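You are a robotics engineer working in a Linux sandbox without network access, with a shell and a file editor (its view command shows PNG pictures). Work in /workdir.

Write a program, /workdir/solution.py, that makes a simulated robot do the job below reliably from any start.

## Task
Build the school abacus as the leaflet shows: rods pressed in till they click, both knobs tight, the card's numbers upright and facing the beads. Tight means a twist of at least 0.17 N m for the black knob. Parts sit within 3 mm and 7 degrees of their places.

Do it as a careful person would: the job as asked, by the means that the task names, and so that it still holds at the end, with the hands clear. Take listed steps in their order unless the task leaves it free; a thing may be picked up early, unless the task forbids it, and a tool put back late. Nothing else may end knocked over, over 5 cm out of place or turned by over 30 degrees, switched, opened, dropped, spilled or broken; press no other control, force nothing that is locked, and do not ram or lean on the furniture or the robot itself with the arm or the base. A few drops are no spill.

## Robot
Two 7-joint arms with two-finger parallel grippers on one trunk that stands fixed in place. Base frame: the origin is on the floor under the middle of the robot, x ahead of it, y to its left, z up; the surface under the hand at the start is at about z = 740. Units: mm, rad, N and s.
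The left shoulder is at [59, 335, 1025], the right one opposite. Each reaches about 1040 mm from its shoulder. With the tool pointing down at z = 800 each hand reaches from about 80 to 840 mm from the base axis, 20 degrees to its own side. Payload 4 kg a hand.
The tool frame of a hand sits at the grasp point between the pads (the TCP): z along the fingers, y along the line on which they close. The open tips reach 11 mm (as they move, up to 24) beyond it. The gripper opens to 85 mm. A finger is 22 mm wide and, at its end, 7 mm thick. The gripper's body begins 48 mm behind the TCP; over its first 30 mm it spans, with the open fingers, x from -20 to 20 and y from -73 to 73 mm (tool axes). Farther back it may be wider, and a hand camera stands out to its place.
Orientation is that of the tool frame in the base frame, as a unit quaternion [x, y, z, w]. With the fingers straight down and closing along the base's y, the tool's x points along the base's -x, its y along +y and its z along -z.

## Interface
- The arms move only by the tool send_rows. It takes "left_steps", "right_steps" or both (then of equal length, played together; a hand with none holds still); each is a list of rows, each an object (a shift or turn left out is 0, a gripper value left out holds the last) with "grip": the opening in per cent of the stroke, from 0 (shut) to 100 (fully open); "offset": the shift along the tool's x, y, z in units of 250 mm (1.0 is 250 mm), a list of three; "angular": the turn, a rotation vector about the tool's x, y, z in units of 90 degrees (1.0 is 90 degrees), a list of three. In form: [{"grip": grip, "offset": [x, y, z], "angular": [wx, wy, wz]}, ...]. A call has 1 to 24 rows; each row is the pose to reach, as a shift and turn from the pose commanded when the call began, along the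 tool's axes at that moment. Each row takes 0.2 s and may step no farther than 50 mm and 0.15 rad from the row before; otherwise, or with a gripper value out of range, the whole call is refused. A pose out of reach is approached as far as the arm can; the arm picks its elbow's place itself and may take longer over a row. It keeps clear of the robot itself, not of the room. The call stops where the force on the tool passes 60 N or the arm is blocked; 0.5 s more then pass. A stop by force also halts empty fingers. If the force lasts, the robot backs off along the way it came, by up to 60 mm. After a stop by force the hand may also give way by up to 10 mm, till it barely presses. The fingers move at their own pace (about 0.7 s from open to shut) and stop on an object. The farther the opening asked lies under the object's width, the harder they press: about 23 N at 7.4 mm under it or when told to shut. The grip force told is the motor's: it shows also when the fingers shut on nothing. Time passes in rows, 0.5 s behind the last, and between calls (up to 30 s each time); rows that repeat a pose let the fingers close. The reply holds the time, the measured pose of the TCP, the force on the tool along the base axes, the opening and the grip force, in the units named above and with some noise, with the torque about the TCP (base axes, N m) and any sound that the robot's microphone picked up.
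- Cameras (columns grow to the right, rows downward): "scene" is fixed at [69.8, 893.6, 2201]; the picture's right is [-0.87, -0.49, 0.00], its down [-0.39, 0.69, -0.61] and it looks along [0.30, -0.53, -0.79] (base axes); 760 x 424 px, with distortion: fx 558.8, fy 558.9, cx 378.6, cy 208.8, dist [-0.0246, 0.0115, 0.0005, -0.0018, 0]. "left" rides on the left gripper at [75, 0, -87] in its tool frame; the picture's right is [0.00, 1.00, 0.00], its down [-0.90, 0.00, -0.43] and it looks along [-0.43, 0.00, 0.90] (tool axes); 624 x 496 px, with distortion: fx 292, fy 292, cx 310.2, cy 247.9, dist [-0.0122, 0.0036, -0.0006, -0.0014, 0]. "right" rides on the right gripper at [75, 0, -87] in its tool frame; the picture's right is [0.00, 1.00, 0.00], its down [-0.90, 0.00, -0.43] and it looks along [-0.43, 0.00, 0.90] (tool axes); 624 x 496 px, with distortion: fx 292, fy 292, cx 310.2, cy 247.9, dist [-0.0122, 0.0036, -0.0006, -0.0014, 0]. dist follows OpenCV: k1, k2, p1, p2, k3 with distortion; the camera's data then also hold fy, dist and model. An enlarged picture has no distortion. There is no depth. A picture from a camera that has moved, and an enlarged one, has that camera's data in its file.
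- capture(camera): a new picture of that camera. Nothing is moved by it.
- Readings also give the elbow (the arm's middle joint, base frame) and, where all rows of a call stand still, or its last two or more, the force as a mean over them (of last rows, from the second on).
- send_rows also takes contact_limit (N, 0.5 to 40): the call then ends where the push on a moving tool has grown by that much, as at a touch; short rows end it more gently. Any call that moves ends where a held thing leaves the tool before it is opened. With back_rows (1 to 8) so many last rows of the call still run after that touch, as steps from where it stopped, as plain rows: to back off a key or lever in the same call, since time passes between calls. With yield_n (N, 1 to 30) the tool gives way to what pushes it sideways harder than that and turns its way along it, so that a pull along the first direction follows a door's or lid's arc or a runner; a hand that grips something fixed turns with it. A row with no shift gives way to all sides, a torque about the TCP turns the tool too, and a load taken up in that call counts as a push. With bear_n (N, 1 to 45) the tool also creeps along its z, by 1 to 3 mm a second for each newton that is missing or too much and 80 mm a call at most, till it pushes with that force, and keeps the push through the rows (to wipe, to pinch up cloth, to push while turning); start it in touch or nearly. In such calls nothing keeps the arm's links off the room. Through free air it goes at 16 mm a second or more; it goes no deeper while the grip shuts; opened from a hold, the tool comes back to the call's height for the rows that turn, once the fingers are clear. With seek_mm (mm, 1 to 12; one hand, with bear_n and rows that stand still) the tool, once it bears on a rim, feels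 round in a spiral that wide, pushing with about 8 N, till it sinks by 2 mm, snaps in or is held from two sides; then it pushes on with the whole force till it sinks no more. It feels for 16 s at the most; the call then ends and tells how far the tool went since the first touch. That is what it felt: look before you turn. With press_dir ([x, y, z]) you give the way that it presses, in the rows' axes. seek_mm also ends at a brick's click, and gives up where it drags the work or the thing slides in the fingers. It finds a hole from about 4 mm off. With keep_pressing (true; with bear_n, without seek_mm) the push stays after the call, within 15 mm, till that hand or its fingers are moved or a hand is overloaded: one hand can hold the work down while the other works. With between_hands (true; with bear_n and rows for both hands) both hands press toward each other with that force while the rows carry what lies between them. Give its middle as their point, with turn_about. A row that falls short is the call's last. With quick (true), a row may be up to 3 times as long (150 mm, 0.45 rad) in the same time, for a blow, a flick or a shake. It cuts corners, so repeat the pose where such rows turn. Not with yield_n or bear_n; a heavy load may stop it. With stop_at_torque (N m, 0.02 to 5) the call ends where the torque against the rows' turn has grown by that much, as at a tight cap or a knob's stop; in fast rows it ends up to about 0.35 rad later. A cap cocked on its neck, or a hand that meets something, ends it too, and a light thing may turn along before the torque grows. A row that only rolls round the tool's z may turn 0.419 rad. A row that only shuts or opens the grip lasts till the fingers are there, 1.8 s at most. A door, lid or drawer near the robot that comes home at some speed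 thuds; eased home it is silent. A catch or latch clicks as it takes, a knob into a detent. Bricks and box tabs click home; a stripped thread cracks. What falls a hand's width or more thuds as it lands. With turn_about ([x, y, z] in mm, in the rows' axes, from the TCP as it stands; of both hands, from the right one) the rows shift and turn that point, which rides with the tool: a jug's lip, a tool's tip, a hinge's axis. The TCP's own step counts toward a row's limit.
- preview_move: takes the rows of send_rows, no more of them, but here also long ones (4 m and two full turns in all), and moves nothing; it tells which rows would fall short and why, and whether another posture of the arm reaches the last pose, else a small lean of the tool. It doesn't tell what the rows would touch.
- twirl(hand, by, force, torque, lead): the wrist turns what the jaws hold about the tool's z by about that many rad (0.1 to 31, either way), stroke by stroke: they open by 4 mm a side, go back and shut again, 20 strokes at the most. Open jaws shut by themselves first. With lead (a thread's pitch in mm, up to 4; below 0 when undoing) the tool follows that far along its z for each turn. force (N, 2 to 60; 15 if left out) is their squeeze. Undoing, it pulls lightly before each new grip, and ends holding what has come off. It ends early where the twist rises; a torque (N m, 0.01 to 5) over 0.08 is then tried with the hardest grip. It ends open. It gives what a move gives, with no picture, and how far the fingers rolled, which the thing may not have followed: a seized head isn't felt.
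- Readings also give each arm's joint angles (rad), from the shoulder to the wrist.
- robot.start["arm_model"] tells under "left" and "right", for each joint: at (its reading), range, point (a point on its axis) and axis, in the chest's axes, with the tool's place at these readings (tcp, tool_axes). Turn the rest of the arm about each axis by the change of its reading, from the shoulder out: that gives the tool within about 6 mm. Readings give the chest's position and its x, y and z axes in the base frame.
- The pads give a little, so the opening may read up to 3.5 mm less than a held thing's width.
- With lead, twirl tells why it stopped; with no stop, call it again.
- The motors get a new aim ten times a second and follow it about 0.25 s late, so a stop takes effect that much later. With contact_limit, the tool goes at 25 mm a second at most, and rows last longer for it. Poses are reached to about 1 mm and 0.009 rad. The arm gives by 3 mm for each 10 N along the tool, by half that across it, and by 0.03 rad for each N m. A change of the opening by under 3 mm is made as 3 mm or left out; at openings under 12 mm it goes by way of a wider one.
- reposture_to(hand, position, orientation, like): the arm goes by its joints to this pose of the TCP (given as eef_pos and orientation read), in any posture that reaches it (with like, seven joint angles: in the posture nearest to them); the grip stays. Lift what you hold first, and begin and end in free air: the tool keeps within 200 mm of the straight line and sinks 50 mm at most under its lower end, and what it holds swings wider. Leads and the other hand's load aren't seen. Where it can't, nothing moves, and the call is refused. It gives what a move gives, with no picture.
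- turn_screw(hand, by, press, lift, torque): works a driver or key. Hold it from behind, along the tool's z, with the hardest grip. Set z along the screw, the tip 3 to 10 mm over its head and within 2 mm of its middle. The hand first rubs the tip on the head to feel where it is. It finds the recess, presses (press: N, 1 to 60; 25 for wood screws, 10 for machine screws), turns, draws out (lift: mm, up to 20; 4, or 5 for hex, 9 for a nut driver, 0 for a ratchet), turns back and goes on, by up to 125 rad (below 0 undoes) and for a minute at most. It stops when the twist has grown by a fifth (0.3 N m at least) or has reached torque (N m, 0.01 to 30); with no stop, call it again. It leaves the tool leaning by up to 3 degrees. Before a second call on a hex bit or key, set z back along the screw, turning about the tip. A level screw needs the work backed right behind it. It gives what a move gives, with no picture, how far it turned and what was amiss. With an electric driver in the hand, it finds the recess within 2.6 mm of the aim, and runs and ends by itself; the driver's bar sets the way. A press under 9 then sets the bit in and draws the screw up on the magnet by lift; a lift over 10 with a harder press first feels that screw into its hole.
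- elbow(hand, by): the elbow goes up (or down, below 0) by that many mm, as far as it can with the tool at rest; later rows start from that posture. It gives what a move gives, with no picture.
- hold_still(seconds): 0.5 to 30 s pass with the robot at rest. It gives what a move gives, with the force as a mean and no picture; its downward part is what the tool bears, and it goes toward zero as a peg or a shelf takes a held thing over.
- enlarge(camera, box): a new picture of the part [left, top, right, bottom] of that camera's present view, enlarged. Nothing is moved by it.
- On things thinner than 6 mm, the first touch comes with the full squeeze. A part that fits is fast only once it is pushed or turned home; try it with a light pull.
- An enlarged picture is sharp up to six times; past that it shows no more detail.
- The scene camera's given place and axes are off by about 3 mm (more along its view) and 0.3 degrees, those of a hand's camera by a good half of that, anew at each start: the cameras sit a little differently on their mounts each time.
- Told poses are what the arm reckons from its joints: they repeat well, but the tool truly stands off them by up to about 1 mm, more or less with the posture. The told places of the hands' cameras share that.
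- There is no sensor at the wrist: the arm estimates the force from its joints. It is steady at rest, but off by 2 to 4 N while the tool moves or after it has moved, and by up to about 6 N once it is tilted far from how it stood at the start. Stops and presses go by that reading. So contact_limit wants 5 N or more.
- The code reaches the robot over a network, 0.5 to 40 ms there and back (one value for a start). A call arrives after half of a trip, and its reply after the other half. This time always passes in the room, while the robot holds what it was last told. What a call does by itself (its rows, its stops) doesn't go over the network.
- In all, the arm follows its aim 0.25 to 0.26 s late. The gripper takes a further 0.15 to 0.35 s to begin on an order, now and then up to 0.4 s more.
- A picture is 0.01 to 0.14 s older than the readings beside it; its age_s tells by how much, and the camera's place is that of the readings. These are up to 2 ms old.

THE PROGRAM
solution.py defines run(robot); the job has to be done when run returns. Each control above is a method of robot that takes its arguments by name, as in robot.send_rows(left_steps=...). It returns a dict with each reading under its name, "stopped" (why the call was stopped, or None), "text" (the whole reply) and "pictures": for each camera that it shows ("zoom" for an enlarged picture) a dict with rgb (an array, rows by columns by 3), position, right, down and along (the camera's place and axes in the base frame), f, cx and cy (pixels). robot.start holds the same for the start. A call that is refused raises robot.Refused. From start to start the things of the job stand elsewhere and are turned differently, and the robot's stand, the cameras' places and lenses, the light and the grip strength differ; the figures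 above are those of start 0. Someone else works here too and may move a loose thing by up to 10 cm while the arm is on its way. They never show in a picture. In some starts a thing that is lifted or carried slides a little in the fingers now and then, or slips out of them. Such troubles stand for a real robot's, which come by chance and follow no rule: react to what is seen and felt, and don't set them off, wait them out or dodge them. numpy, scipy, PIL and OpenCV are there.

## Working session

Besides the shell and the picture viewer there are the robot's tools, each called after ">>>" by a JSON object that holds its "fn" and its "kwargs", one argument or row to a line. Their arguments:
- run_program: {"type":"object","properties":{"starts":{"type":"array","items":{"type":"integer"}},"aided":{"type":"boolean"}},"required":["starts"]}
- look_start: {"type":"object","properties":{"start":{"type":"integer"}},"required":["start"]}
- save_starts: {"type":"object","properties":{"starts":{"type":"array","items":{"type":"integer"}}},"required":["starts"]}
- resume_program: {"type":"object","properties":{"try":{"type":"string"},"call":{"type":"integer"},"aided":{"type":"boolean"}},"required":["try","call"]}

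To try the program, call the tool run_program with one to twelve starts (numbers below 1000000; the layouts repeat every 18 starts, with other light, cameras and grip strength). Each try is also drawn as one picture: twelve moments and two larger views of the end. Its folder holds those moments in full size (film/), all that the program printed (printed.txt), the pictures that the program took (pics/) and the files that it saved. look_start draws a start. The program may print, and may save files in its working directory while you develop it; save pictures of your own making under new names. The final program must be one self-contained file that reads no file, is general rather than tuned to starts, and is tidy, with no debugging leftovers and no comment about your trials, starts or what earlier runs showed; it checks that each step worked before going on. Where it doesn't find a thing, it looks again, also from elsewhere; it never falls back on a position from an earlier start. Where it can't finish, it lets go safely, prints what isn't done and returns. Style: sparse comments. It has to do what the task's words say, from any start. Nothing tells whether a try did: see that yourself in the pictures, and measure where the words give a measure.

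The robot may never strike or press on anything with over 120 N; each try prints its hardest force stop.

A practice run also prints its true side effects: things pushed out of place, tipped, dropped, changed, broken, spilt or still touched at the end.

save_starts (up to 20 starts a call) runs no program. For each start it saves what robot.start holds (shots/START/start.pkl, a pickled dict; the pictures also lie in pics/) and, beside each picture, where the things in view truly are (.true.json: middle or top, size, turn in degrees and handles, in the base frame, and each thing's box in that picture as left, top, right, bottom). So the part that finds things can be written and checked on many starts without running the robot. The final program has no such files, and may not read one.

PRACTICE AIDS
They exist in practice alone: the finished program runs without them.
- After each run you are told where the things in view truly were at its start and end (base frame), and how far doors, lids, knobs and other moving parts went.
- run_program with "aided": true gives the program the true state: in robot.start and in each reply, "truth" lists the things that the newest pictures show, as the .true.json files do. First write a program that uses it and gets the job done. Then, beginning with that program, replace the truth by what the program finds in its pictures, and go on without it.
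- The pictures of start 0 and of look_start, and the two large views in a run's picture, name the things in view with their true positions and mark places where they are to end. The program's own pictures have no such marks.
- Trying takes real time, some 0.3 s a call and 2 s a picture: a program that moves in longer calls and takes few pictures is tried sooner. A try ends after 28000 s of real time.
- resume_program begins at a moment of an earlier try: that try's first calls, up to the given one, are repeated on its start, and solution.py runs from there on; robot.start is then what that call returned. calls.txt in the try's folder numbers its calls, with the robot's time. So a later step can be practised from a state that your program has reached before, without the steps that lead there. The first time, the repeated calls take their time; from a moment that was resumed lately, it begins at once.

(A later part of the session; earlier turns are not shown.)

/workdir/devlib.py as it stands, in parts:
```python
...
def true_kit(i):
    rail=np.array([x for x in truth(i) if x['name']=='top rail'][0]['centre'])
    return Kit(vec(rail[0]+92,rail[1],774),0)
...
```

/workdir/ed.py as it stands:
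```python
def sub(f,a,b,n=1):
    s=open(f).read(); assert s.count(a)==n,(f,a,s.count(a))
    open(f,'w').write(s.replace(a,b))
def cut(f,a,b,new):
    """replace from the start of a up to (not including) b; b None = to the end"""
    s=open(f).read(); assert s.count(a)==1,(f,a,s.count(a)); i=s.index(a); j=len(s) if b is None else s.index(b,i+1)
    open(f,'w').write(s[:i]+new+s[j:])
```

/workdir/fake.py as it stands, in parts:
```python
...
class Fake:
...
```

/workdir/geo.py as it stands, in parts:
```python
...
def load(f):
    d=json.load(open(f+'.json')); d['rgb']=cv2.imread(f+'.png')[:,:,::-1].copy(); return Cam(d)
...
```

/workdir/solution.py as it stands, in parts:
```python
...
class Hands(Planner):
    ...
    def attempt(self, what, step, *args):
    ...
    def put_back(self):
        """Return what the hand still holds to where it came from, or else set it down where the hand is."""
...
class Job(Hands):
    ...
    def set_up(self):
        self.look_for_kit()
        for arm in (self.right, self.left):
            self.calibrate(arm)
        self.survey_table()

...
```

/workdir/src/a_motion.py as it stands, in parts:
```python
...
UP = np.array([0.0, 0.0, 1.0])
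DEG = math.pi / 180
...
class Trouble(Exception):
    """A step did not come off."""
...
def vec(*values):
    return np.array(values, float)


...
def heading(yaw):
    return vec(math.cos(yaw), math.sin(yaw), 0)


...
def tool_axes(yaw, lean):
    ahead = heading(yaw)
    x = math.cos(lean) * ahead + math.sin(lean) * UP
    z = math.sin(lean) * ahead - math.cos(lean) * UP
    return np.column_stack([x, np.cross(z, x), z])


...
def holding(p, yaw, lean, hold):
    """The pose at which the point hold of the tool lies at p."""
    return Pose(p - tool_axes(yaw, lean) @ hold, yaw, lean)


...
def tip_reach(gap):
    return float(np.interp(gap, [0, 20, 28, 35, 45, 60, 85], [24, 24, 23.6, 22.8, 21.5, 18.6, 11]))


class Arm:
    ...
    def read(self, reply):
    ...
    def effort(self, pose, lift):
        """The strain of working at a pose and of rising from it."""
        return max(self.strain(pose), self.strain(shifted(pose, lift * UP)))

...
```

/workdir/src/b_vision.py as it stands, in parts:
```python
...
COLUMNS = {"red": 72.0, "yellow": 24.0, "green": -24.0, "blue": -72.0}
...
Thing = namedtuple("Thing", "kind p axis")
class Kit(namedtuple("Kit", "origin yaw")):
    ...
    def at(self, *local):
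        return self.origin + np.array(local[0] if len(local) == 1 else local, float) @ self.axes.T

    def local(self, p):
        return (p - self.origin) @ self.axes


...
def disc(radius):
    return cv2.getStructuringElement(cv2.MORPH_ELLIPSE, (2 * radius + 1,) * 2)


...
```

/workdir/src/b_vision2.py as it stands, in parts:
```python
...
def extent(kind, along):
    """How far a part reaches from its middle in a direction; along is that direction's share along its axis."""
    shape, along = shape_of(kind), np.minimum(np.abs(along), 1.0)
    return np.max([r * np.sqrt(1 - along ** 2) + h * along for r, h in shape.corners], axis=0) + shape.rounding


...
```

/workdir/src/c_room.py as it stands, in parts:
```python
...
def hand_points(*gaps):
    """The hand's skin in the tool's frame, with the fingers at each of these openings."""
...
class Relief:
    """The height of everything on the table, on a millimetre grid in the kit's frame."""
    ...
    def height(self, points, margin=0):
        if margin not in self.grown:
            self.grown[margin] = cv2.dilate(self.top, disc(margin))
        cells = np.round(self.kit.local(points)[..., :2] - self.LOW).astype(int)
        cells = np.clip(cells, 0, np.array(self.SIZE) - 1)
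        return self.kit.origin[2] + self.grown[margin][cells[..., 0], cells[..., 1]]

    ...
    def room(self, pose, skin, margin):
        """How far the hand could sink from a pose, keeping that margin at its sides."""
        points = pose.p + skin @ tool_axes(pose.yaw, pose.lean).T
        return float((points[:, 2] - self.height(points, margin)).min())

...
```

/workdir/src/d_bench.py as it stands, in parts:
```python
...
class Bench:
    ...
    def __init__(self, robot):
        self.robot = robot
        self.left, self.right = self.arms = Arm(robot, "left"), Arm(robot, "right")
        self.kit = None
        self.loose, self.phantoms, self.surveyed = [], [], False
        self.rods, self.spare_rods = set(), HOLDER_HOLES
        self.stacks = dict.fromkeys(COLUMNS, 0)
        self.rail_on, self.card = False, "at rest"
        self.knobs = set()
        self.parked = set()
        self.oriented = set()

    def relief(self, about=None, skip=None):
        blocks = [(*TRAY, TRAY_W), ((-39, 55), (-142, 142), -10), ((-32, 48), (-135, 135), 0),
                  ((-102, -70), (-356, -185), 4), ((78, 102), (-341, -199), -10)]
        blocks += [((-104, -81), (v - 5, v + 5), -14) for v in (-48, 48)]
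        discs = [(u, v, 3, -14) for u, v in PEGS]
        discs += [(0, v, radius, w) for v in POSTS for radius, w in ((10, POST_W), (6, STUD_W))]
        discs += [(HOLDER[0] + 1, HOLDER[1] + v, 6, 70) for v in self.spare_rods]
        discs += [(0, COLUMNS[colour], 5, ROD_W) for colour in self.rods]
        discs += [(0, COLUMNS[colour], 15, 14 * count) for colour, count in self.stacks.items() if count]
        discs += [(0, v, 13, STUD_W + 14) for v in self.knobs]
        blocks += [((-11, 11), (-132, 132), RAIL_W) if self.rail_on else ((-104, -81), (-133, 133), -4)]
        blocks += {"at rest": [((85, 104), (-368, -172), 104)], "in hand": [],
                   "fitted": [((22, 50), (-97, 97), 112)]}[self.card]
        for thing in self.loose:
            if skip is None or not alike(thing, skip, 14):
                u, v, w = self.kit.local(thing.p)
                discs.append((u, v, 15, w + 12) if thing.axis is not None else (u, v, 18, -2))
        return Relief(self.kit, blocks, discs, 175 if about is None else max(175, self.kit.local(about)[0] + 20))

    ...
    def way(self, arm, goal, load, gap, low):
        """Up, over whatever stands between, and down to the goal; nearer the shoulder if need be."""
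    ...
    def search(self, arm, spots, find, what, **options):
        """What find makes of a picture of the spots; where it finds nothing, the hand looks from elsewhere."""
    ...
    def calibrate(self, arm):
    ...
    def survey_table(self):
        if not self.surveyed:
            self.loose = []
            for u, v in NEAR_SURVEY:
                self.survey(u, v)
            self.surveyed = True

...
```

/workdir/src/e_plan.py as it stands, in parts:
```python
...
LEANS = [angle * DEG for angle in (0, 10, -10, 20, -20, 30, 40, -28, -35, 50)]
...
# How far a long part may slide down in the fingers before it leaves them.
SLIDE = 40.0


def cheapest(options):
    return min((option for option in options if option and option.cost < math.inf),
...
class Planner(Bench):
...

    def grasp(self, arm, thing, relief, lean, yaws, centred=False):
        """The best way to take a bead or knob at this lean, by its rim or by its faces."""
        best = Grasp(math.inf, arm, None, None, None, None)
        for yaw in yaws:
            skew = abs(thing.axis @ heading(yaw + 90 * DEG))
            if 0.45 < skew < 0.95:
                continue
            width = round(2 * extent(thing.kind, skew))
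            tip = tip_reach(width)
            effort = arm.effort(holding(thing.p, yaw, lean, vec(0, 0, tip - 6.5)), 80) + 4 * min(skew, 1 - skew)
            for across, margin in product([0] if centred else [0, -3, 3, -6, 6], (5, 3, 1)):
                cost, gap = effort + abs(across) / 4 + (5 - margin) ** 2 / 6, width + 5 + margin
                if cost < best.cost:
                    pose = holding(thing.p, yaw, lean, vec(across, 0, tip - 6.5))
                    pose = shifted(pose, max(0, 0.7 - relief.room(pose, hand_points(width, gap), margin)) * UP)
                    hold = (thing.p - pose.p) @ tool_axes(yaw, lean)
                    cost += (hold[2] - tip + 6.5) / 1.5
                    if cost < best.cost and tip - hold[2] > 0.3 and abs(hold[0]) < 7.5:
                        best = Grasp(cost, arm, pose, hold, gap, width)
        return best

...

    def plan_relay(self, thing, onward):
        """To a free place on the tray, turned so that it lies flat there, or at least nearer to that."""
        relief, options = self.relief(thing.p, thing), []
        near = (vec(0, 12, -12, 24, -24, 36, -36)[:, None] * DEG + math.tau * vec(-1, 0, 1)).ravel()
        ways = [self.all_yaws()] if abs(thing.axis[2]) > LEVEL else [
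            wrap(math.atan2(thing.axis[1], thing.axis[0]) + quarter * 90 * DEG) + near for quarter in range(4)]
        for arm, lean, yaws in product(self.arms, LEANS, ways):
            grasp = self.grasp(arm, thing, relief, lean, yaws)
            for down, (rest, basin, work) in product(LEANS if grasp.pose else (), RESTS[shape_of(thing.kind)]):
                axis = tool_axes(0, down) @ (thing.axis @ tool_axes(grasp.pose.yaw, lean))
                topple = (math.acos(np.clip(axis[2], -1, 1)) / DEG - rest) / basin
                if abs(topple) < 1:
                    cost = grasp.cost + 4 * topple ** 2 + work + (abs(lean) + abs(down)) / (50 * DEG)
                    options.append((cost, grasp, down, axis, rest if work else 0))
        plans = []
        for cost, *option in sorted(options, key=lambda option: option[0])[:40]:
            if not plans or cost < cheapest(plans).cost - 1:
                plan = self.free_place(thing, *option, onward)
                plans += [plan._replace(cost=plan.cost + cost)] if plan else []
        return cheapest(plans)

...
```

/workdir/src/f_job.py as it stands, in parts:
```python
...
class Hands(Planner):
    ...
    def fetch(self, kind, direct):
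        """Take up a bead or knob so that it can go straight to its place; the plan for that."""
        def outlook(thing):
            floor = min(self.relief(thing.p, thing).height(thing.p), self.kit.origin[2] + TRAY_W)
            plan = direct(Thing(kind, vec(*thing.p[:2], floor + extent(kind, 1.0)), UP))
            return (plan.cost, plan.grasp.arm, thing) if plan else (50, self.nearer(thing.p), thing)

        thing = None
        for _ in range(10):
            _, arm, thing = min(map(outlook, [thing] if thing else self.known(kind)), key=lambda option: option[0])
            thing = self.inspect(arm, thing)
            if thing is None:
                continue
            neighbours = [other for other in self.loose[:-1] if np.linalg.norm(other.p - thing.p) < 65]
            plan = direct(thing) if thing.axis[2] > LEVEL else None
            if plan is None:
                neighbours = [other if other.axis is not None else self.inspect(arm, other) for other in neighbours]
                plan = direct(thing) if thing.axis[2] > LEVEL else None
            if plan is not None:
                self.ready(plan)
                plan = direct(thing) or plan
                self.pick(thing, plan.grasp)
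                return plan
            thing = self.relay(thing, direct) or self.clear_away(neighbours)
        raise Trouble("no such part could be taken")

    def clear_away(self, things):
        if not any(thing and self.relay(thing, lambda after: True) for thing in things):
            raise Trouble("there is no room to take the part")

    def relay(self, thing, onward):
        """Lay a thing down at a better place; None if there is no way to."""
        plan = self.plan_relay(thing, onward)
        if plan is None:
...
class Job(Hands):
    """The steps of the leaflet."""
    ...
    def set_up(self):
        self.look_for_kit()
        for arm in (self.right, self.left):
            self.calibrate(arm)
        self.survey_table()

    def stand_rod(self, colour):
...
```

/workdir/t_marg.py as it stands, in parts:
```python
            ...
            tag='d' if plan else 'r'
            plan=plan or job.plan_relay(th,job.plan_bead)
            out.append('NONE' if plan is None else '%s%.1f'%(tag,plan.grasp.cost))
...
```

```bash
cd /workdir && cat > t_why.py <<'EOF'
from fake import *
def case(i,p,tilt,az,dyaw):
    robot=Fake(i); job=Job(robot); true=true_kit(i); job.rods=set(COLUMNS); job.spare_rods=()
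    job.kit=Kit(true.origin,dyaw*DEG)
    th=Thing('red',true.at(*p),math.cos(tilt*DEG)*UP+math.sin(tilt*DEG)*heading(az*DEG)); job.loose=[th]
    relief=job.relief(th.p,th); print('case',i,th.p,job.kit.local(th.p),tilt,az,dyaw)
    for arm in job.arms:
      for lean in sorted(LEANS):
        row=[]
        for yaw in (az+np.array([0,-24,-90,90,180,156,204,-180,-204,-156]))*DEG:
            skew=abs(th.axis@heading(yaw+90*DEG)); width=round(2*extent('red',skew)); tip=tip_reach(width)
            e=arm.effort(holding(th.p,yaw,lean,vec(0,0,tip-6.5)),80)
            best=None
            for across in (0,-3,3,-6,6):
                pose=holding(th.p,yaw,lean,vec(across,0,tip-6.5)); lack=max(0,0.7-relief.room(pose,hand_points(width,width+6),1))
                hold=(th.p-pose.p-lack*UP)@tool_axes(yaw,lean); m=min(tip-hold[2],7.8-abs(hold[0]))
                best=m if best is None else max(best,m)
            row.append('   --- ' if e==math.inf else '%4.1f/%-2.0f'%(best,e))
        if any('/' in r for r in row): print(arm.side[0],'%4.0f'%(lean/DEG),' '.join(row))
case(5,(156,307,-21),58,0,-0.6)
case(14,(156,72,-21),53,20,-0.6)
case(0,(161,353,-23),30,35,-0.6)
for i in (5,14):
    for c in ('scene','left','right'):
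        for t in json.load(open(f'shots/{i}/pics/000_{c}.true.json'))['things']:
            if 'bead' in t['name'] and t['tilt'] in (58,53): print(i,t)
s=pickle.load(open('shots/144/start.pkl','rb')); z=pickle.load(open('shots/0/start.pkl','rb')); print(s['chest position'],z['chest position'],s['left_eef_pos'],z['left_eef_pos'])
EOF
python3 t_why.py
```

```text
case 5 [708. 447. 753.] [152.78 308.62 -21.  ] 58 0 -0.6
l  -35    ---     ---  -20.7/0     ---     ---     ---     ---     ---     ---  -1.4/1 
l  -28    ---     ---  -17.8/0  -16.0/1     ---     ---     ---     ---     ---  -1.6/1 
l  -20    ---     ---  -14.4/0  -12.5/1     ---     ---     ---     ---     ---  -0.8/1 
l  -10    ---     ---  -10.9/0  -10.9/1     ---     ---     ---     ---     ---  -0.4/1 
l    0 -44.8/0  -46.9/0  -8.9/0  -8.9/0     ---     ---     ---     ---     ---   0.3/1 
l   10 -1.4/0  -1.9/0  -10.9/0  -10.9/0     ---     ---     ---     ---     ---     --- 
l   20  0.1/0  -0.8/0  -12.5/1  -14.4/0     ---     ---     ---     ---     ---     --- 
l   30  0.2/0  -1.6/0  -16.9/1  -18.7/0     ---     ---     ---     ---     ---     --- 
l   40 -0.2/0  -1.5/0     ---  -22.5/0     ---     ---     ---     ---     ---     --- 
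l   50 -0.2/1  -1.6/0     ---  -31.9/0     ---     ---     ---     ---     ---     --- 
case 14 [808. 162. 753.] [155.24  73.63 -21.  ] 53 20 -0.6
l  -35    ---     ---     ---  -1.4/2     ---     ---     ---  -28.4/1  -37.4/2  -1.4/1 
l  -28    ---     ---     ---  -1.6/2     ---     ---     ---  -3.9/1  -19.6/2  -1.6/1 
l  -20    ---     ---     ---     ---     ---     ---     ---  -0.8/1   1.2/2     --- 
l   20 -0.8/0   1.2/0     ---     ---     ---     ---     ---     ---     ---     --- 
l   30 -1.6/0   0.7/0  -1.6/1     ---     ---     ---     ---     ---     ---     --- 
l   40 -1.5/0   1.1/0  -1.5/0     ---     ---     ---     ---     ---     ---     --- 
l   50 -8.0/0  -14.5/1  -1.6/0     ---     ---     ---     ---     ---     ---     --- 
r   40 -1.5/1     ---     ---     ---     ---     ---     ---     ---     ---     --- 
r   50 -8.0/1     ---     ---     ---     ---     ---     ---     ---     ---     --- 
case 0 [713. 293. 751.] [157.29 354.67 -23.  ] 30 35 -0.6
l  -35    ---     ---     ---     ---     ---     ---     ---  -3.0/1  -1.0/1  -3.0/0 
l  -28    ---     ---     ---     ---     ---     ---     ---  -2.8/1  -1.4/1  -3.5/0 
l  -20    ---     ---     ---     ---     ---     ---     ---  -2.6/1  -0.4/1  -4.8/0 
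l  -10 -86.4/1     ---  -42.9/1     ---     ---     ---     ---  -2.8/1  -2.3/1  -4.4/0 
l    0 -42.0/0  -56.7/0  -6.3/0     ---     ---     ---     ---  -1.7/1  -1.7/1  -6.2/0 
l   10 -3.9/0  -4.4/0  -3.9/0     ---     ---     ---     ---  -2.3/2     ---  -16.7/1 
l   20 -2.6/0  -0.4/0  -4.4/0     ---     ---     ---     ---     ---     ---     --- 
l   30 -3.1/0  -0.8/0  -3.1/0     ---     ---     ---     ---     ---     ---     --- 
l   40 -2.8/0  -1.5/0  -2.8/0     ---     ---     ---     ---     ---     ---     --- 
l   50 -3.2/0  -1.8/1  -3.2/0     ---     ---     ---     ---     ---     ---     --- 
r   40 -2.8/1     ---     ---     ---     ---     ---     ---     ---     ---     --- 
r   50 -3.2/1     ---     ---     ---     ---     ---     ---     ---     ---     --- 
5 {'name': 'red bead', 'centre': [708.0, 447.0, 753.0], 'size': [28.0, 28.0, 14.0], 'yaw': -83.0, 'tilt': 58, 'foot_top_z': [734.0, 772.0], 'box': [246, 272, 260, 285]}
5 {'name': 'red bead', 'centre': [708.0, 447.0, 753.0], 'size': [28.0, 28.0, 14.0], 'yaw': -83.0, 'tilt': 58, 'foot_top_z': [734.0, 772.0], 'box': [339, 317, 358, 327]}
5 {'name': 'red bead', 'centre': [708.0, 447.0, 753.0], 'size': [28.0, 28.0, 14.0], 'yaw': -83.0, 'tilt': 58, 'foot_top_z': [734.0, 772.0]}
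14 {'name': 'green bead', 'centre': [808.0, 162.0, 753.0], 'size': [28.0, 28.0, 14.0], 'yaw': -76.0, 'tilt': 53, 'foot_top_z': [734.0, 771.0], 'box': [419, 187, 426, 195]}
14 {'name': 'green bead', 'centre': [808.0, 162.0, 753.0], 'size': [28.0, 28.0, 14.0], 'yaw': -76.0, 'tilt': 53, 'foot_top_z': [734.0, 771.0], 'box': [207, 340, 212, 349]}
14 {'name': 'green bead', 'centre': [808.0, 162.0, 753.0], 'size': [28.0, 28.0, 14.0], 'yaw': -76.0, 'tilt': 53, 'foot_top_z': [734.0, 771.0]}
[-0.0, -0.1, 1024.8] [0.1, -0.1, 1024.9] [422.7, 180.6, 1105.3] [500.0, 213.7, 1035.9]
```

```bash
cd /workdir && for d in runs/0[23][0-9]_start*; do s=${d##*start}; if [ -f $d/trace.txt ] && { [ $((s%18)) = 5 ] || [ $((s%18)) = 14 ] || [ $((s%18)) = 0 ]; }; then echo "== $d layout $((s%18))"; grep -E -A0 "fit_thing.* t([1-9][0-9])/|plan_relay =|XX" $d/trace.txt | grep -v knob | cut -c1-200; fi; done
```

```text
== runs/020_start32 layout 14
== runs/020_start36 layout 0
== runs/020_start41 layout 5
  77   166    XX carry Dropped('the part has slipped out of the fingers')
--
  89   187    XX take Missed('the grip missed')
--
  89   187   XX attempt Trouble("standing the blue column's rod did not come off")
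== runs/022_start54 layout 0
  63   121    XX carry Dropped('the part has slipped out of the fingers')
--
  72   136    XX take Missed('the grip missed')
--
 175   357    fit_thing pic173 -> red(162.1 352.6 -21.3) t33/30  err=[-0.  -1.7  1.9] t33
--
 179   361   plan_relay = P[c4.5 G[l c2.4 (161.9 352.5 -3.2) y6 l20 hold[-6.   0.  17.1] gap38] above (98.3 -3.8 25.5) y-75 l40 sink 20]
--
 211   429    fit_thing pic209 -> red(-140.9 124.7 -21.5) t51/179  err=[0.4 0.6 0.9] t51
 211   429   plan_relay = P[c3.0 G[r c1.6 (-154.0 124.8 -8.2) y-1 l50 hold[-1.7  0.  18.5] gap36] above (91.7 -20.4 24.7) y-15 l0 sink 20]
--
 219   446     XX untangle Refused('it found no way there; nothing moved')
 219   446    XX carry Refused('it found no way there; nothing moved')
--
 222   448      XX untangle Refused('it found no way there; nothing moved')
 222   448     XX carry Refused('it found no way there; nothing moved')
== runs/022_start59 layout 5
  65   126    XX carry Dropped('on purpose')
--
  74   142    XX take Missed('the grip missed')
--
 132   275    XX carry Dropped('on purpose')
--
 229   448    fit_thing pic227 -> red(157.9 305.0 -21.1) t56/-2  err=[-1.3  0.6  0.3] t56
 229   448   plan_relay = P[c5.1 G[l c2.2 (157.7 305.0 -3.0) y-2 l20 hold[-6.   0.  17.1] gap36] above (102.4 48.9 25.4) y-105 l50 sink 20]
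--
 300   570    fit_thing pic298 -> yellow(15.7 394.4 -21.2) t89/-90  err=[-0.9  1.2  0.2] t90
--
 304   575    fit_thing pic302 -> blue(-36.4 391.4 -22.4) t37/73  err=[-1.1  0.9  0. ] t39
 304   575   plan_relay = P[c4.0 G[l c1.0 (15.8 405.4 -8.1) y-90 l40 hold[ 0.  -0.  17.1] gap36] above (97.5 80.5 24.3) y-105 l-35 sink 20]
--
 397   709    XX feel_in Trouble('the part does not go in')
--
 487   862    fit_thing pic485 -> green(147.2 388.5 -21.5) t45/89  err=[-1.4  0.6  0.9] t45
 487   862   plan_relay = P[c5.4 G[l c2.0 (144.7 383.2 -5.1) y65 l20 hold[-0.1 -0.  17.4] gap36] above (103.4 -7.2 22.3) y-105 l50 sink 20]
--
 537   957    fit_thing pic535 -> blue(-36.1 391.4 -22.7) t38/80  err=[-0.8  0.8 -0.3] t39
 537   957   plan_relay = P[c3.3 G[l c2.2 (-36.3 397.4 -5.4) y-88 l0 hold[ 6.   0.  17.3] gap38] above (99.3 27.3 26.0) y-105 l-28 sink 20]
--
 661  1138   plan_relay = P[c11.8 G[l c1.5 (-182.8 -254.5 -9.3) y0 l50 hold[-6.   0.  17.3] gap35] above (-103.8 -14.3 24.5) y-105 l-35 sink 20]
--
 676  1171   plan_relay = P[c4.2 G[l c0.8 (-98.4 3.9 6.7) y75 l-20 hold[ 0.   0.  17.3] gap35] above (-109.3 -9.3 22.4) y45 l50 sink 20]
--
 746  1463   plan_relay = P[c2.1 G[r c1.0 (41.0 -334.4 4.8) y-15 l20 hold[-0.5 -0.  18.7] gap35] above (-105.7 1.5 25.8) y-15 l20 sink 20]
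== runs/023_start86 layout 14
 179   358    fit_thing pic177 -> yellow(-147.6 2.4 -20.4) t89/-167 
 179   358   plan_relay = P[c3.3 G[l c0.6 (-160.4 -0.5 -8.2) y13 l50 hold[-0.9 -0.  17.8] gap38] above (-78.2 163.3 25.3) y-75 l-20 sink 20]
--
 260   509    fit_thing pic258 -> green(156.5 71.2 -21.4) t51/-1 
 260   509   plan_relay = P[c6.9 G[l c3.5 (156.2 71.2 -1.2) y-1 l20 hold[-6.7  0.  19. ] gap36] above (-19.9 -182.7 29.0) y15 l50 sink 20]
--
 383   920   plan_relay = P[c4.0 G[r c1.5 (50.2 -295.5 4.8) y0 l30 hold[-3.7 -0.  18.4] gap35] above (-105.8 -8.4 28.4) y-15 l30 sink 20]
== runs/024_start104 layout 14
 170   335    fit_thing pic168 -> yellow(-146.9 2.2 -20.9) t89/-168 
 170   335   plan_relay = P[c3.6 G[l c0.8 (-159.7 -0.5 -9.7) y12 l50 hold[-0.2  0.  17.2] gap36] above (-78.4 164.1 25.1) y-75 l-20 sink 20]
--
 251   488    fit_thing pic249 -> green(157.4 71.6 -20.8) t52/1 
--
 255   494   plan_relay = P[c6.1 G[l c2.2 (157.2 71.6 -2.7) y1 l20 hold[-6.   0.  17.1] gap36] above (98.3 -33.8 29.8) y-75 l40 sink 20]
--
 385   911   plan_relay = P[c3.1 G[r c1.5 (49.6 -295.5 4.8) y0 l30 hold[-3.7 -0.  18.4] gap35] above (-105.8 1.6 25.8) y-15 l30 sink 20]
== runs/024_start90 layout 0
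 119   246    fit_thing pic117 -> red(-142.9 123.6 -20.3) t53/-176 
 119   246   plan_relay = P[c2.5 G[r c1.1 (-156.0 122.7 -8.2) y4 l50 hold[-0.8 -0.  17.8] gap36] above (90.8 -19.8 24.3) y15 l0 sink 20]
--
 157   342    fit_thing pic155 -> red(157.2 353.8 -22.5) t32/30 
--
 161   347   plan_relay = P[c8.3 G[l c5.6 (153.9 354.1 -4.4) y-6 l30 hold[-6.1  0.  17.3] gap34] above (102.4 39.0 24.8) y-105 l50 sink 20]
== runs/024_start95 layout 5
 160   324    fit_thing pic158 -> red(155.7 307.5 -21.1) t51/-5 
 160   324   plan_relay = P[c8.0 G[l c5.4 (155.5 307.5 -1.0) y-5 l20 hold[-6.7 -0.  19. ] gap34] above (102.6 -0.1 26.5) y-105 l50 sink 20]
--
 226   439    fit_thing pic224 -> yellow(13.6 395.7 -21.2) t89/87 
--
 230   443    fit_thing pic228 -> blue(-38.4 392.8 -22.3) t37/74 
 230   443   plan_relay = P[c4.1 G[l c1.2 (14.1 406.6 -8.1) y-93 l40 hold[ 0.  -0.  17.1] gap36] above (97.5 30.5 24.3) y-105 l-35 sink 20]
--
 319   598    fit_thing pic317 -> green(145.4 390.9 -21.6) t44/89 
 319   598   plan_relay = P[c4.7 G[l c1.8 (144.1 388.2 -4.8) y65 l10 hold[-0.  -0.  17.1] gap36] above (97.8 -11.7 26.1) y-75 l30 sink 20]
--
 368   690    fit_thing pic366 -> blue(-38.6 392.9 -22.5) t35/73 
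 368   690   plan_relay = P[c3.3 G[l c2.2 (-38.1 398.9 -5.4) y-95 l0 hold[ 6.  -0.  17.1] gap38] above (99.3 17.4 25.4) y-105 l-28 sink 20]
--
 427   788   plan_relay = P[c11.5 G[l c1.5 (-170.3 -245.5 -9.3) y-105 l50 hold[-6.   0.  17.3] gap35] above (-103.8 -24.3 24.5) y-105 l-35 sink 20]
--
 445   824   plan_relay = P[c4.8 G[r c0.2 (-95.1 -11.1 7.4) y72 l-10 hold[-0.  -0.  17.2] gap35] above (-96.6 -132.8 22.4) y105 l50 sink 20]
--
 498  1094   plan_relay = P[c2.2 G[r c1.0 (42.2 -336.1 4.8) y-0 l20 hold[-0.5 -0.  18.7] gap35] above (-105.7 1.5 25.8) y-15 l20 sink 20]
== runs/029_start108 layout 0
  35    60    XX carry Dropped('the part has slipped out of the fingers')
--
  44    74    XX take Missed('the grip missed')
--
 166   331    fit_thing pic164 -> red(160.5 353.7 -22.0) t34/30 
--
 170   337   plan_relay = P[c5.2 G[l c3.1 (160.3 353.7 -3.9) y6 l20 hold[-6.  -0.  17.1] gap36] above (98.3 36.2 25.6) y-75 l40 sink 20]
--
 202   415    fit_thing pic200 -> red(-141.1 125.8 -20.9) t50/-180 
 202   415   plan_relay = P[c2.7 G[r c1.4 (-154.2 125.8 -8.2) y0 l50 hold[-1.3 -0.  18.2] gap36] above (91.2 -19.7 24.2) y15 l0 sink 20]
== runs/029_start113 layout 5
 129   272    fit_thing pic127 -> red(156.4 307.2 -20.8) t58/-5 
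 129   272   plan_relay = P[c7.9 G[l c4.9 (156.2 307.2 -1.5) y-5 l20 hold[-6.4  0.  18.2] gap34] above (102.5 -0.5 26.6) y-105 l50 sink 20]
--
 176   354    fit_thing pic174 -> yellow(14.3 395.9 -21.1) t88/-90 
--
 180   360    fit_thing pic178 -> blue(-37.6 392.7 -21.8) t39/79 
 180   360   plan_relay = P[c3.5 G[l c0.7 (14.2 387.9 -6.0) y-90 l-28 hold[ 0.  -0.  17.1] gap36] above (102.8 0.6 23.8) y-105 l40 sink 20]
--
 266   524    fit_thing pic264 -> green(144.9 390.9 -21.7) t45/88 
 266   524   plan_relay = P[c4.7 G[l c1.8 (143.6 388.2 -4.9) y64 l10 hold[ 0.  -0.  17.1] gap36] above (97.8 8.3 26.1) y-75 l30 sink 20]
--
 314   620    fit_thing pic312 -> blue(-38.2 393.3 -22.8) t36/74 
 314   620   plan_relay = P[c3.6 G[l c2.0 (-37.7 402.1 -7.0) y86 l-10 hold[-6.  -0.  17.1] gap38] above (92.1 -7.9 27.8) y45 l10 sink 20]
--
 365   711   plan_relay = P[c11.5 G[l c1.5 (-169.4 -243.7 -9.3) y-105 l50 hold[-6.  -0.  17.3] gap35] above (-103.8 -24.3 24.5) y-105 l-35 sink 20]
--
 383   749   plan_relay = P[c3.8 G[l c0.0 (-101.6 -3.5 5.1) y-104 l30 hold[-0.   0.  17.3] gap35] above (-102.6 -19.6 24.7) y-105 l-35 sink 20]
--
 435  1014   plan_relay = P[c2.1 G[r c1.0 (40.5 -333.6 4.8) y-15 l20 hold[-0.5 -0.  18.7] gap35] above (-105.7 1.5 25.8) y-15 l20 sink 20]
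== runs/029_start122 layout 14
 203   395    fit_thing pic201 -> yellow(-146.6 3.3 -21.5) t90/-169 
 203   395   plan_relay = P[c3.9 G[l c1.1 (-159.4 0.7 -9.7) y11 l50 hold[-0.6  0.  17.6] gap36] above (-78.3 163.6 25.3) y-75 l-20 sink 20]
--
 286   569    fit_thing pic284 -> green(157.8 72.7 -21.0) t51/1 
 286   569   plan_relay = P[c6.2 G[l c2.3 (157.5 72.7 -2.9) y1 l20 hold[-6.  -0.  17.1] gap36] above (-16.2 -181.7 29.6) y15 l40 sink 20]
--
 411   995   plan_relay = P[c3.2 G[r c1.6 (48.6 -295.1 4.8) y-0 l30 hold[-1.4 -0.  19.7] gap35] above (-108.3 2.2 25.8) y-15 l30 sink 20]
== runs/030_start108 layout 0
== runs/030_start113 layout 5
== runs/031_start122 layout 14
 186   312   XX attempt Trouble('card did not come off')
== runs/032_start122 layout 14
== runs/039_start144 layout 0
 110   211    fit_thing pic108 -> red(-142.5 124.1 -21.2) t52/-178 
 110   211   plan_relay = P[c2.8 G[r c1.5 (-155.6 123.5 -8.2) y2 l50 hold[-1.5 -0.  18.3] gap36] above (91.4 -19.6 24.7) y14 l0 sink 20]
--
 147   307    fit_thing pic145 -> red(156.4 353.9 -23.6) t29/35 
--
 151   309   plan_relay = P[c7.4 G[l c5.3 (156.2 353.9 -2.3) y-1 l20 hold[-7.1 -0.  20.1] gap36] above (98.1 -2.8 28.5) y-76 l40 sink 20]
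--
 268   515    fit_thing pic266 -> green(176.4 272.9 -23.7) t19/-103 
 268   515   plan_relay = P[c2.9 G[l c1.4 (170.7 271.7 -7.4) y11 l20 hold[-0.1  0.  17.4] gap38] above (90.1 110.0 26.5) y14 l0 sink 20]
--
 338   634    XX take Dropped('the part has slipped out of the fingers')
```

```bash
cd /workdir && cat ed.py && python3 - <<'EOF'
from ed import *
sub('src/c_room.py','''            self.grown[margin] = cv2.dilate(self.top, disc(margin))''','''            self.grown[margin] = (cv2.dilate if margin > 0 else cv2.erode)(self.top, disc(abs(margin)))''')
sub('src/d_bench.py','''        self.kit = None
        self.loose, self.phantoms''','''        self.kit = self.tray_yaw = None
        self.loose, self.phantoms''')
sub('src/d_bench.py','''    def relief(self, about=None, skip=None):
''','''    def relief(self, about=None, skip=None):
        kit = self.kit if self.tray_yaw is None else Kit(self.kit.origin, self.tray_yaw)
''')
sub('src/d_bench.py','''                u, v, w = self.kit.local(thing.p)
''','''                u, v, w = kit.local(thing.p)
''')
sub('src/d_bench.py','''        return Relief(self.kit, blocks, discs, 175 if about is None else max(175, self.kit.local(about)[0] + 20))''',
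'''        return Relief(kit, blocks, discs, 175 if about is None else max(175, kit.local(about)[0] + 20))''')
sub('src/e_plan.py','''SLIDE = 40.0
''','''SLIDE = 40.0
# Room kept beside the fingers. Edges are known only to a few millimetres, so the last resort is to feel the way.
ROOMY, BY_FEEL = (5, 3, 1), (-1, -3)
''')
sub('src/e_plan.py','''    def grasp(self, arm, thing, relief, lean, yaws, centred=False):''','''    def grasp(self, arm, thing, relief, lean, yaws, centred=False, margins=ROOMY):''')
sub('src/e_plan.py','''[0, -3, 3, -6, 6], (5, 3, 1)):
                cost, gap = effort + abs(across) / 4 + (5 - margin) ** 2 / 6, width + 5 + margin''','''[0, -3, 3, -6, 6], margins):
                cost, gap = effort + abs(across) / 4 + (5 - margin) ** 2 / 6, width + 5 + max(margin, 1)''')
sub('src/e_plan.py','''    def plan_relay(self, thing, onward):''','''    def plan_relay(self, thing, onward, margins):''')
sub('src/e_plan.py','''            grasp = self.grasp(arm, thing, relief, lean, yaws)
            for down''','''            grasp = self.grasp(arm, thing, relief, lean, yaws, margins=margins)
            for down''')
sub('src/f_job.py','''            thing = self.relay(thing, direct) or self.clear_away(neighbours)
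        raise Trouble("no such part could be taken")

    def clear_away(self, things):
        if not any(thing and self.relay(thing, lambda after: True) for thing in things):
            raise Trouble("there is no room to take the part")

    def relay(self, thing, onward):
        """Lay a thing down at a better place; None if there is no way to."""
        plan = self.plan_relay(thing, onward)''','''            thing = self.relay(thing, direct) or self.make_room(thing, neighbours, direct)
        raise Trouble("no such part could be taken")

    def make_room(self, thing, neighbours, onward):
        """Clear a neighbour away, or else take the thing out of its narrow place by feel; where it then lies."""
        if not any(other and self.relay(other, lambda after: True) for other in neighbours):
            thing = self.relay(thing, onward, BY_FEEL)
        if thing is None:
            raise Trouble("there is no room to take the part")
        return thing

    def relay(self, thing, onward, margins=ROOMY):
        """Lay a thing down at a better place; None if there is no way to."""
        plan = self.plan_relay(thing, onward, margins)''')
sub('src/f_job.py','''            self.calibrate(arm)
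        self.survey_table()''','''            self.calibrate(arm)
        self.tray_yaw = (self.left.kit.yaw + self.right.kit.yaw) / 2
        self.survey_table()''')
EOF
sed -i "s/plan=plan or job.plan_relay(th,job.plan_bead)/plan=plan or job.plan_relay(th,job.plan_bead,ROOMY)\n            if plan is None: tag='F'; plan=job.plan_relay(th,job.plan_bead,BY_FEEL)/" t_marg.py
cat > t_corner.py <<'EOF'
from fake import *
rng=np.random.default_rng(0)
for i,p,tilt,az in ((0,(161,353,-23),33,32),(5,(156,307,-21),56,-4),(14,(156,72,-21),52,0)):
    robot=Fake(i); job=Job(robot); true=true_kit(i); job.rods=set(COLUMNS); job.spare_rods=()
    for off in (0,2,3,4,5,6,7):
        out=[]
        for k in range(4):
            job.kit=Kit(true.at(off,0,0),0)
            tl,a=(tilt+rng.uniform(-6,6))*DEG,(az+rng.uniform(-8,8))*DEG
            th=Thing('red',true.at(*p)+rng.uniform(-0.7,0.7,3),math.cos(tl)*UP+math.sin(tl)*heading(a)); job.loose=[th]
            pl=job.plan_relay(th,job.plan_bead,ROOMY); tag='r'
            if pl is None: pl=job.plan_relay(th,job.plan_bead,BY_FEEL); tag='F'
            if pl is None: out.append('NONE'); continue
            job.kit=true; R=job.relief(th.p,th); g=pl.grasp
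            clear=max([m for m in range(-4,6) if R.room(g.pose,hand_points(g.width,g.gap),m)>0],default=-9)
            out.append('%s y%.0f l%.0f x%.1f bite%.1f true-margin %d'%(tag,g.pose.yaw/DEG,g.pose.lean/DEG,g.hold[0],tip_reach(g.width)-g.hold[2],clear))
        print(i,off,' | '.join(out),flush=True)
EOF
timeout 560 python3 t_corner.py
```

```text
def sub(f,a,b,n=1):
    s=open(f).read(); assert s.count(a)==n,(f,a,s.count(a))
    open(f,'w').write(s.replace(a,b))
def cut(f,a,b,new):
    """replace from the start of a up to (not including) b; b None = to the end"""
    s=open(f).read(); assert s.count(a)==1,(f,a,s.count(a)); i=s.index(a); j=len(s) if b is None else s.index(b,i+1)
    open(f,'w').write(s[:i]+new+s[j:])
0 0 r y4 l20 x-6.0 bite6.5 true-margin 4 | r y-2 l20 x-3.0 bite6.4 true-margin 3 | r y0 l20 x-3.0 bite6.5 true-margin 4 | r y2 l20 x-6.0 bite6.5 true-margin 5
0 2 r y2 l20 x-6.0 bite6.5 true-margin 5 | r y4 l20 x-6.0 bite6.5 true-margin 5 | r y6 l20 x-6.0 bite6.5 true-margin 3 | r y-4 l20 x-6.0 bite6.5 true-margin 5
0 3 r y5 l20 x-6.0 bite6.5 true-margin 5 | r y4 l20 x-6.7 bite4.6 true-margin 5 | r y-176 l0 x6.0 bite6.5 true-margin 3 | r y7 l20 x-6.1 bite6.2 true-margin 4
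0 4 r y3 l20 x-6.0 bite6.5 true-margin 5 | r y3 l20 x-6.0 bite6.5 true-margin 5 | r y3 l20 x-6.0 bite6.5 true-margin 5 | r y-2 l20 x-6.4 bite5.4 true-margin 5
0 5 r y-4 l20 x-7.2 bite3.2 true-margin 5 | r y-1 l20 x-6.8 bite4.4 true-margin 5 | r y3 l20 x-7.1 bite3.5 true-margin 5 | r y2 l20 x-6.0 bite6.5 true-margin 5
0 6 r y4 l20 x-7.4 bite2.6 true-margin 5 | r y-5 l20 x-7.4 bite2.6 true-margin 5 | r y0 l20 x-6.0 bite6.5 true-margin 5 | F y3 l20 x-6.1 bite6.2 true-margin 5
0 7 F y-5 l20 x-7.1 bite3.6 true-margin 5 | F y-178 l0 x6.0 bite6.5 true-margin 3 | F y-3 l20 x-6.0 bite6.5 true-margin 5 | r y-179 l-10 x7.0 bite0.7 true-margin 5
5 0 r y-2 l20 x-6.9 bite4.0 true-margin 3 | r y1 l20 x-6.3 bite5.6 true-margin 3 | F y-6 l20 x-6.4 bite5.5 true-margin -1 | r y3 l20 x-6.7 bite4.6 true-margin 1
5 2 r y-161 l0 x0.0 bite0.7 true-margin 5 | r y-164 l0 x0.0 bite0.3 true-margin 5 | r y-164 l0 x0.0 bite0.8 true-margin 5 | r y-1 l20 x-6.4 bite5.5 true-margin 3
5 3 r y-164 l0 x0.0 bite0.6 true-margin 5 | r y-162 l0 x0.0 bite0.4 true-margin 5 | r y-160 l0 x0.0 bite1.0 true-margin 5 | r y-168 l0 x0.0 bite0.4 true-margin 5
5 4 r y-165 l0 x0.0 bite0.4 true-margin 5 | r y-165 l0 x0.0 bite0.6 true-margin 5 | NONE | r y-166 l0 x0.0 bite0.7 true-margin 5
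5 5 r y-166 l0 x0.0 bite0.8 true-margin 5 | NONE | NONE | r y-165 l0 x0.0 bite1.0 true-margin 5
5 6 r y-165 l0 x0.0 bite0.7 true-margin 5 | r y-158 l0 x0.0 bite0.8 true-margin 5 | NONE | r y-166 l0 x0.0 bite0.7 true-margin 5
5 7 NONE | NONE | r y-166 l0 x0.0 bite0.7 true-margin 5 | r y-166 l0 x0.0 bite1.0 true-margin 5
14 0 r y4 l30 x-7.4 bite4.2 true-margin 3 | r y-3 l20 x-6.0 bite6.5 true-margin 1 | r y5 l20 x-6.7 bite4.6 true-margin 1 | r y-6 l20 x-6.3 bite5.6 true-margin 1
14 2 F y1 l20 x-6.0 bite6.5 true-margin 1 | r y1 l20 x-6.6 bite5.0 true-margin 3 | r y-2 l20 x-6.8 bite4.3 true-margin 3 | F y4 l20 x-6.3 bite5.7 true-margin 1
14 3 r y-0 l20 x-6.8 bite4.4 true-margin 4 | F y-5 l30 x-7.4 bite4.0 true-margin 2 | F y-5 l20 x-6.0 bite6.5 true-margin 0 | F y5 l30 x-7.3 bite4.3 true-margin 2
14 4 F y3 l20 x-7.4 bite2.5 true-margin 3 | F y-4 l30 x-7.3 bite4.3 true-margin 3 | F y-6 l20 x-6.8 bite4.3 true-margin 1 | F y3 l30 x-7.5 bite3.9 true-margin 3
14 5 F y1 l20 x-6.5 bite5.2 true-margin 2 | F y1 l20 x-6.8 bite4.2 true-margin 2 | F y-2 l20 x-6.6 bite4.9 true-margin 2 | NONE
14 6 F y-5 l30 x-7.4 bite4.1 true-margin 3 | F y-2 l20 x-6.8 bite4.4 true-margin 3 | F y4 l30 x-7.4 bite4.1 true-margin 3 | NONE
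14 7 NONE | NONE | NONE | NONE
```

```bash
cd /workdir && python3 - <<'EOF'
from ed import *
cut('src/f_job.py','    def make_room(','    def relay(','''    def make_room(self, thing, neighbours, onward):
        """Clear a neighbour away, or else take the thing out of its narrow place by feel."""
        if not (any(other and self.relay(other, lambda after: True) for other in neighbours)
                or self.relay(thing, onward, BY_FEEL)):
            raise Trouble("there is no room to take the part")

''')
import glob,re
rows=[]
for f in sorted(glob.glob('runs/0*_start*/trace.txt')):
    L=open(f).read().split('\n')
    for k,l in enumerate(L):
        m=re.search(r'take G\[(\w) c([\d.]+) \((.*?)\) y(\S+) l(\S+) hold\[(.*?)\] gap(\d+)\] \. 25$',l)
        if m:
            h=[float(x) for x in m[6].split()]
            nxt=[x for x in L[k+1:k+14] if '! ' not in x][:3]
            bad=any('XX' in x for x in nxt)
            rows.append((h[2],abs(h[0]),int(m[7]),bad,f.split('/')[1],m[3],m[5],' ; '.join(x.strip()[:70] for x in nxt)))
rows=[r for r in rows if r[2]>30]
print(len(rows),sum(r[3] for r in rows))
for r in sorted(rows,reverse=True)[:22]: print(r)
print()
for r in rows:
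    if r[3]: print(r)
EOF
```

```text
638 8
(20.9, 4.5, 36, False, '024_start103', '-153.4 101.5 -6.3', '50', '337   660    grip = 0 -> 25.6 at (-153.5 101.3 -6.1) F[ 0.5 -0.1  2.3] ; 338   661   carry (90.9 -20.1 27.5) y15 l10 ; 340   667   lower = (89.6 -20.5 6.8) z780.4 (asked 781.2) F[-0.4 -0.7 ')
(20.6, 1.9, 35, False, '023_start88', '51.3 -319.1 5.8', '30', '324   663    grip = 0 -> 24.9 at (51.3 -318.8 6.0) F[2.8 3.2 0.2] ; 325   664   carry (-108.3 -7.8 27.0) y-15 l30 ; 327   670   lower = (-107.5 -7.8 6.7) z780.6 (asked 780.9) F[ 1.3  1. ')
(20.5, 1.2, 38, True, '022_start65', '185.6 313.5 -7.4', '20', "434   856    grip = 0 -> 27.1 at (185.7 313.5 -7.8) F[ 0.7 -0.5  0.3] ; 435   857   carry (-5.8 -24.0 117.6) y0 l20 ; 436   859    XX carry Dropped('the part has slipped out of the fingers")
(20.5, 1.2, 38, False, '029_start124', '95.0 109.8 4.6', '20', '202   456    grip = 0 -> 25.6 at (95.2 110.1 5.2) F[1.4 0.7 0.6] ; 203   458   carry (-1.5 -18.4 117.6) y-75 l20 ; 204   461   feel_in 878.75 14 .')
(20.5, 1.2, 38, False, '029_start124', '73.4 191.0 4.6', '20', '277   624    grip = 0 -> 27.5 at (73.1 191.7 4.5) F[ 0.2  0.6 -0.1] ; 278   626   carry (-2.9 -66.9 117.6) y-60 l20 ; 279   630   feel_in 878.75 14 .')
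(20.5, 1.2, 38, False, '029_start124', '170.7 322.7 -7.4', '20', '115   258    grip = 0 -> 27.5 at (171.0 322.4 -7.3) F[ 1.1 -0.8  1.8] ; 116   260   carry (-0.0 77.8 117.6) y-90 l20 ; 117   265   feel_in 878.75 14 .')
(20.5, 1.2, 38, False, '029_start124', '126.0 190.1 4.6', '20', '219   494    grip = 0 -> 27.5 at (126.2 190.2 5.1) F[ 0.7 -0.4  1. ] ; 220   495   carry (-2.9 -18.9 117.6) y-60 l20 ; 221   499   feel_in 878.75 14 .')
(20.5, 1.2, 38, False, '029_start122', '181.6 294.2 -7.4', '20', '129   262    grip = 0 -> 27.5 at (181.9 294.1 -7.1) F[-1.1 -1.2  2.2] ; 130   263   carry (-0.0 77.8 117.6) y-90 l20 ; 131   268   feel_in 879.03 14 .')
(20.5, 1.2, 38, False, '029_start122', '121.1 16.9 4.6', '20', '324   662    grip = 0 -> 26.9 at (121.2 17.9 4.4) F[ 0.  -0.5  0.6] ; 325   663   carry (0.0 -66.2 117.6) y-90 l20 ; 326   668   feel_in 879.03 14 .')
(20.5, 1.2, 38, False, '029_start120', '173.2 173.4 -7.4', '20', '251   507    grip = 0 -> 27.2 at (173.7 173.3 -7.3) F[0.9 1.1 2.9] ; 252   508   carry (-5.6 -25.5 117.6) y15 l20 ; 253   512   feel_in 878.51 14 .')
(20.5, 1.2, 38, False, '029_start119', '184.7 315.1 -7.4', '20', '307   622    grip = 0 -> 25.5 at (184.4 315.3 -7.4) F[-1.3  0.7  1.6] ; 308   623   carry (-5.6 -22.5 117.6) y-15 l20 ; 309   628   feel_in 878.64 14 .')
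(20.5, 1.2, 38, False, '029_start112', '170.8 296.4 -7.4', '20', '152   346    grip = 0 -> 27.6 at (170.8 295.8 -7.5) F[-0.9  1.4  2.8] ; 153   347   carry (-0.0 77.8 117.6) y-90 l20 ; 154   352   feel_in 878.80 14 .')
(20.5, 1.2, 38, False, '029_start111', '191.3 243.3 -7.4', '20', '112   249    grip = 0 -> 27.6 at (191.4 243.3 -7.3) F[-1.2  0.3  1.4] ; 113   250   carry (0.0 77.8 117.6) y-90 l20 ; 115   256   feel_in 878.72 14 .')
(20.5, 1.2, 38, False, '029_start111', '162.5 307.6 -7.4', '20', '265   569    grip = 0 -> 27.2 at (162.1 307.8 -7.8) F[ 0.8 -0.3 -0.1] ; 266   570   carry (-5.8 -24.0 117.6) y0 l20 ; 267   575   feel_in 878.72 14 .')
(20.5, 1.2, 38, False, '029_start109', '174.0 287.3 -7.4', '20', '150   308    grip = 0 -> 26.8 at (173.8 287.2 -7.3) F[ 0.2 -1.   0.2] ; 151   309   carry (0.0 77.8 117.6) y-90 l20 ; 153   315   feel_in 878.43 14 .')
(20.5, 1.2, 38, False, '024_start97', '197.7 306.3 -7.4', '20', '309   603    grip = 0 -> 25.6 at (197.6 306.6 -6.8) F[-0.4 -0.7  1.9] ; 310   604   carry (-5.6 -22.5 117.6) y-15 l20 ; 311   609   feel_in 878.58 14 .')
(20.5, 1.2, 38, False, '024_start96', '164.9 351.2 -7.4', '20', '176   350    grip = 0 -> 25.6 at (164.7 351.3 -7.3) F[-2.3  1.  -0.3] ; 177   351   carry (0.0 77.8 117.6) y-90 l20 ; 178   356   feel_in 878.92 14 .')
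(20.5, 1.2, 38, False, '024_start96', '161.1 222.6 -7.4', '20', '261   518    grip = 0 -> 27.2 at (161.1 222.8 -6.5) F[-0.9  0.3  1.9] ; 262   520   carry (-2.9 -18.9 117.6) y-60 l20 ; 263   523   feel_in 878.92 14 .')
(20.5, 1.2, 38, False, '024_start94', '171.4 292.4 -7.4', '20', '177   384    grip = 0 -> 27.6 at (170.8 292.2 -8.1) F[-0.6 -1.7  1.7] ; 178   385   carry (-0.0 77.8 117.6) y-90 l20 ; 179   390   feel_in 878.67 14 .')
(20.5, 1.2, 38, False, '024_start73', '172.5 289.7 -7.4', '20', '139   287    grip = 0 -> 27.5 at (172.3 290.5 -6.1) F[-2.7  0.  -0.3] ; 140   288   carry (0.0 77.8 117.6) y-90 l20 ; 141   293   feel_in 878.77 14 .')
(20.5, 1.2, 38, False, '024_start105', '139.2 -16.4 4.6', '20', '196   381    grip = 0 -> 27.6 at (139.0 -16.0 4.6) F[ 0.3 -0.3 -2.2] ; 197   382   carry (0.0 29.8 117.6) y-90 l20 ; 198   386   feel_in 879.05 14 .')
(20.5, 1.2, 38, False, '024_start104', '182.7 291.4 -7.4', '20', '140   278    grip = 0 -> 27.7 at (182.8 291.0 -7.8) F[ 0.6  0.6 -1.2] ; 141   279   carry (0.0 77.8 117.6) y-90 l20 ; 142   284   feel_in 879.54 14 .')

(20.5, 1.2, 38, True, '022_start65', '185.6 313.5 -7.4', '20', "434   856    grip = 0 -> 27.1 at (185.7 313.5 -7.8) F[ 0.7 -0.5  0.3] ; 435   857   carry (-5.8 -24.0 117.6) y0 l20 ; 436   859    XX carry Dropped('the part has slipped out of the fingers")
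(17.3, 0.0, 38, True, '022_start65', '141.2 229.6 2.3', '0', "460   904    grip = 0 -> 27.1 at (141.3 229.2 2.6) F[ 1.5 -0.3  0.5] ; 461   905   carry (0.0 -24.0 115.3) y-105 l0 ; 462   907    XX carry Dropped('the part has slipped out of the fingers")
(17.3, 0.0, 36, True, '022_start65', '71.4 94.7 2.3', '0', "486   953    grip = 0 -> 27.1 at (71.2 95.0 2.4) F[ 1.1 -0.9  0.5] ; 487   954   carry (0.0 -24.0 115.3) y0 l0 ; 488   956    XX carry Dropped('the part has slipped out of the fingers")
(17.3, 0.0, 38, True, '023_start75', '-81.0 164.2 2.3', '0', "353   738    grip = 0 -> 27.6 at (-81.3 164.0 2.3) F[ 0.1 -1.4  0.2] ; 354   740   carry (0.0 -72.0 115.3) y60 l0 ; 355   741    XX carry Dropped('the part has slipped out of the fingers")
(18.7, 0.5, 33, True, '023_start78', '49.1 -339.2 4.8', '20', "473  1050    grip = 0 -> 24.3 at (49.5 -338.1 4.9) F[ 2.1 -0.3  0.1] ; 474  1052   carry (-105.7 8.5 28.2) y15 l20 ; 475  1054    XX carry Dropped('the part has slipped out of the fingers")
(17.3, 0.0, 38, True, '024_start101', '-168.3 129.4 -9.7', '0', "322   578    grip = 0 -> 27.6 at (-168.0 129.2 -9.3) F[-0.8 -1.2  1.5] ; 323   580   carry (-0.0 72.0 115.3) y-45 l0 ; 324   582    XX carry Dropped('the part has slipped out of the fingers")
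(17.1, 3.0, 38, True, '024_start103', '157.1 16.2 -4.4', '30', "244   471    grip = 0 -> 26.4 at (157.1 15.4 -3.5) F[-1.  -1.6  0.8] ; 245   472    XX take Trouble('the part has turned in the fingers') ; 245   472   put_back")
(17.2, 0.0, 35, True, '024_start96', '-100.2 -0.5 4.2', '0', "453  1034    grip = 0 -> 24.3 at (-100.2 -0.6 4.3) F[-0.5  1.5  0.8] ; 454  1036   carry (-0.0 118.0 129.2) y12 l0 ; 456  1042    XX carry Trouble('the part has turned in the fingers')")
```

```bash
cd /workdir && python3 - <<'EOF'
from ed import *
sub('src/e_plan.py','''                    if cost < best.cost and tip - hold[2] > 0.3 and abs(hold[0]) < 7.5:''','''                    if cost < best.cost and tip - hold[2] > (2.4 if margin > 0 else 0.3) and abs(hold[0]) < 7.5:''')
EOF
cat > exp_edge.py <<'EOF'

TRAY=((-132,148+ERR),(-380,380))
def run(robot):
    job=Job(robot); job.set_up()
    place={(552,-60):(161,353),(552,140):(156,307),(652,90):(156,72)}
    place=min(place.items(),key=lambda kv:np.linalg.norm(job.kit.origin[:2]-kv[0]))[1]
    p=job.kit.at(*place,-20)
    kind=min(job.loose,key=lambda t:np.linalg.norm(t.p-p)).kind
    known=job.known
    job.known=lambda k:[t for t in known(k) if np.linalg.norm(t.p-p)<30] or known(k)
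    try:
        job.attempt('edge',job.fetch,kind,job.plan_bead); print('fetched'); job.put_back()
    except Trouble as e: print('FAILED',e)
EOF
(cat src/*.py; echo "ERR=5"; cat exp_edge.py trace.py) > solution.py; python3 -c "
from devlib import *
for i in (0,5,14): print(true_kit(i))"
```

```text
Kit(origin=array([552., -60., 774.]), yaw=0)
Kit(origin=array([552., 140., 774.]), yaw=0)
Kit(origin=array([652.,  90., 774.]), yaw=0)
```

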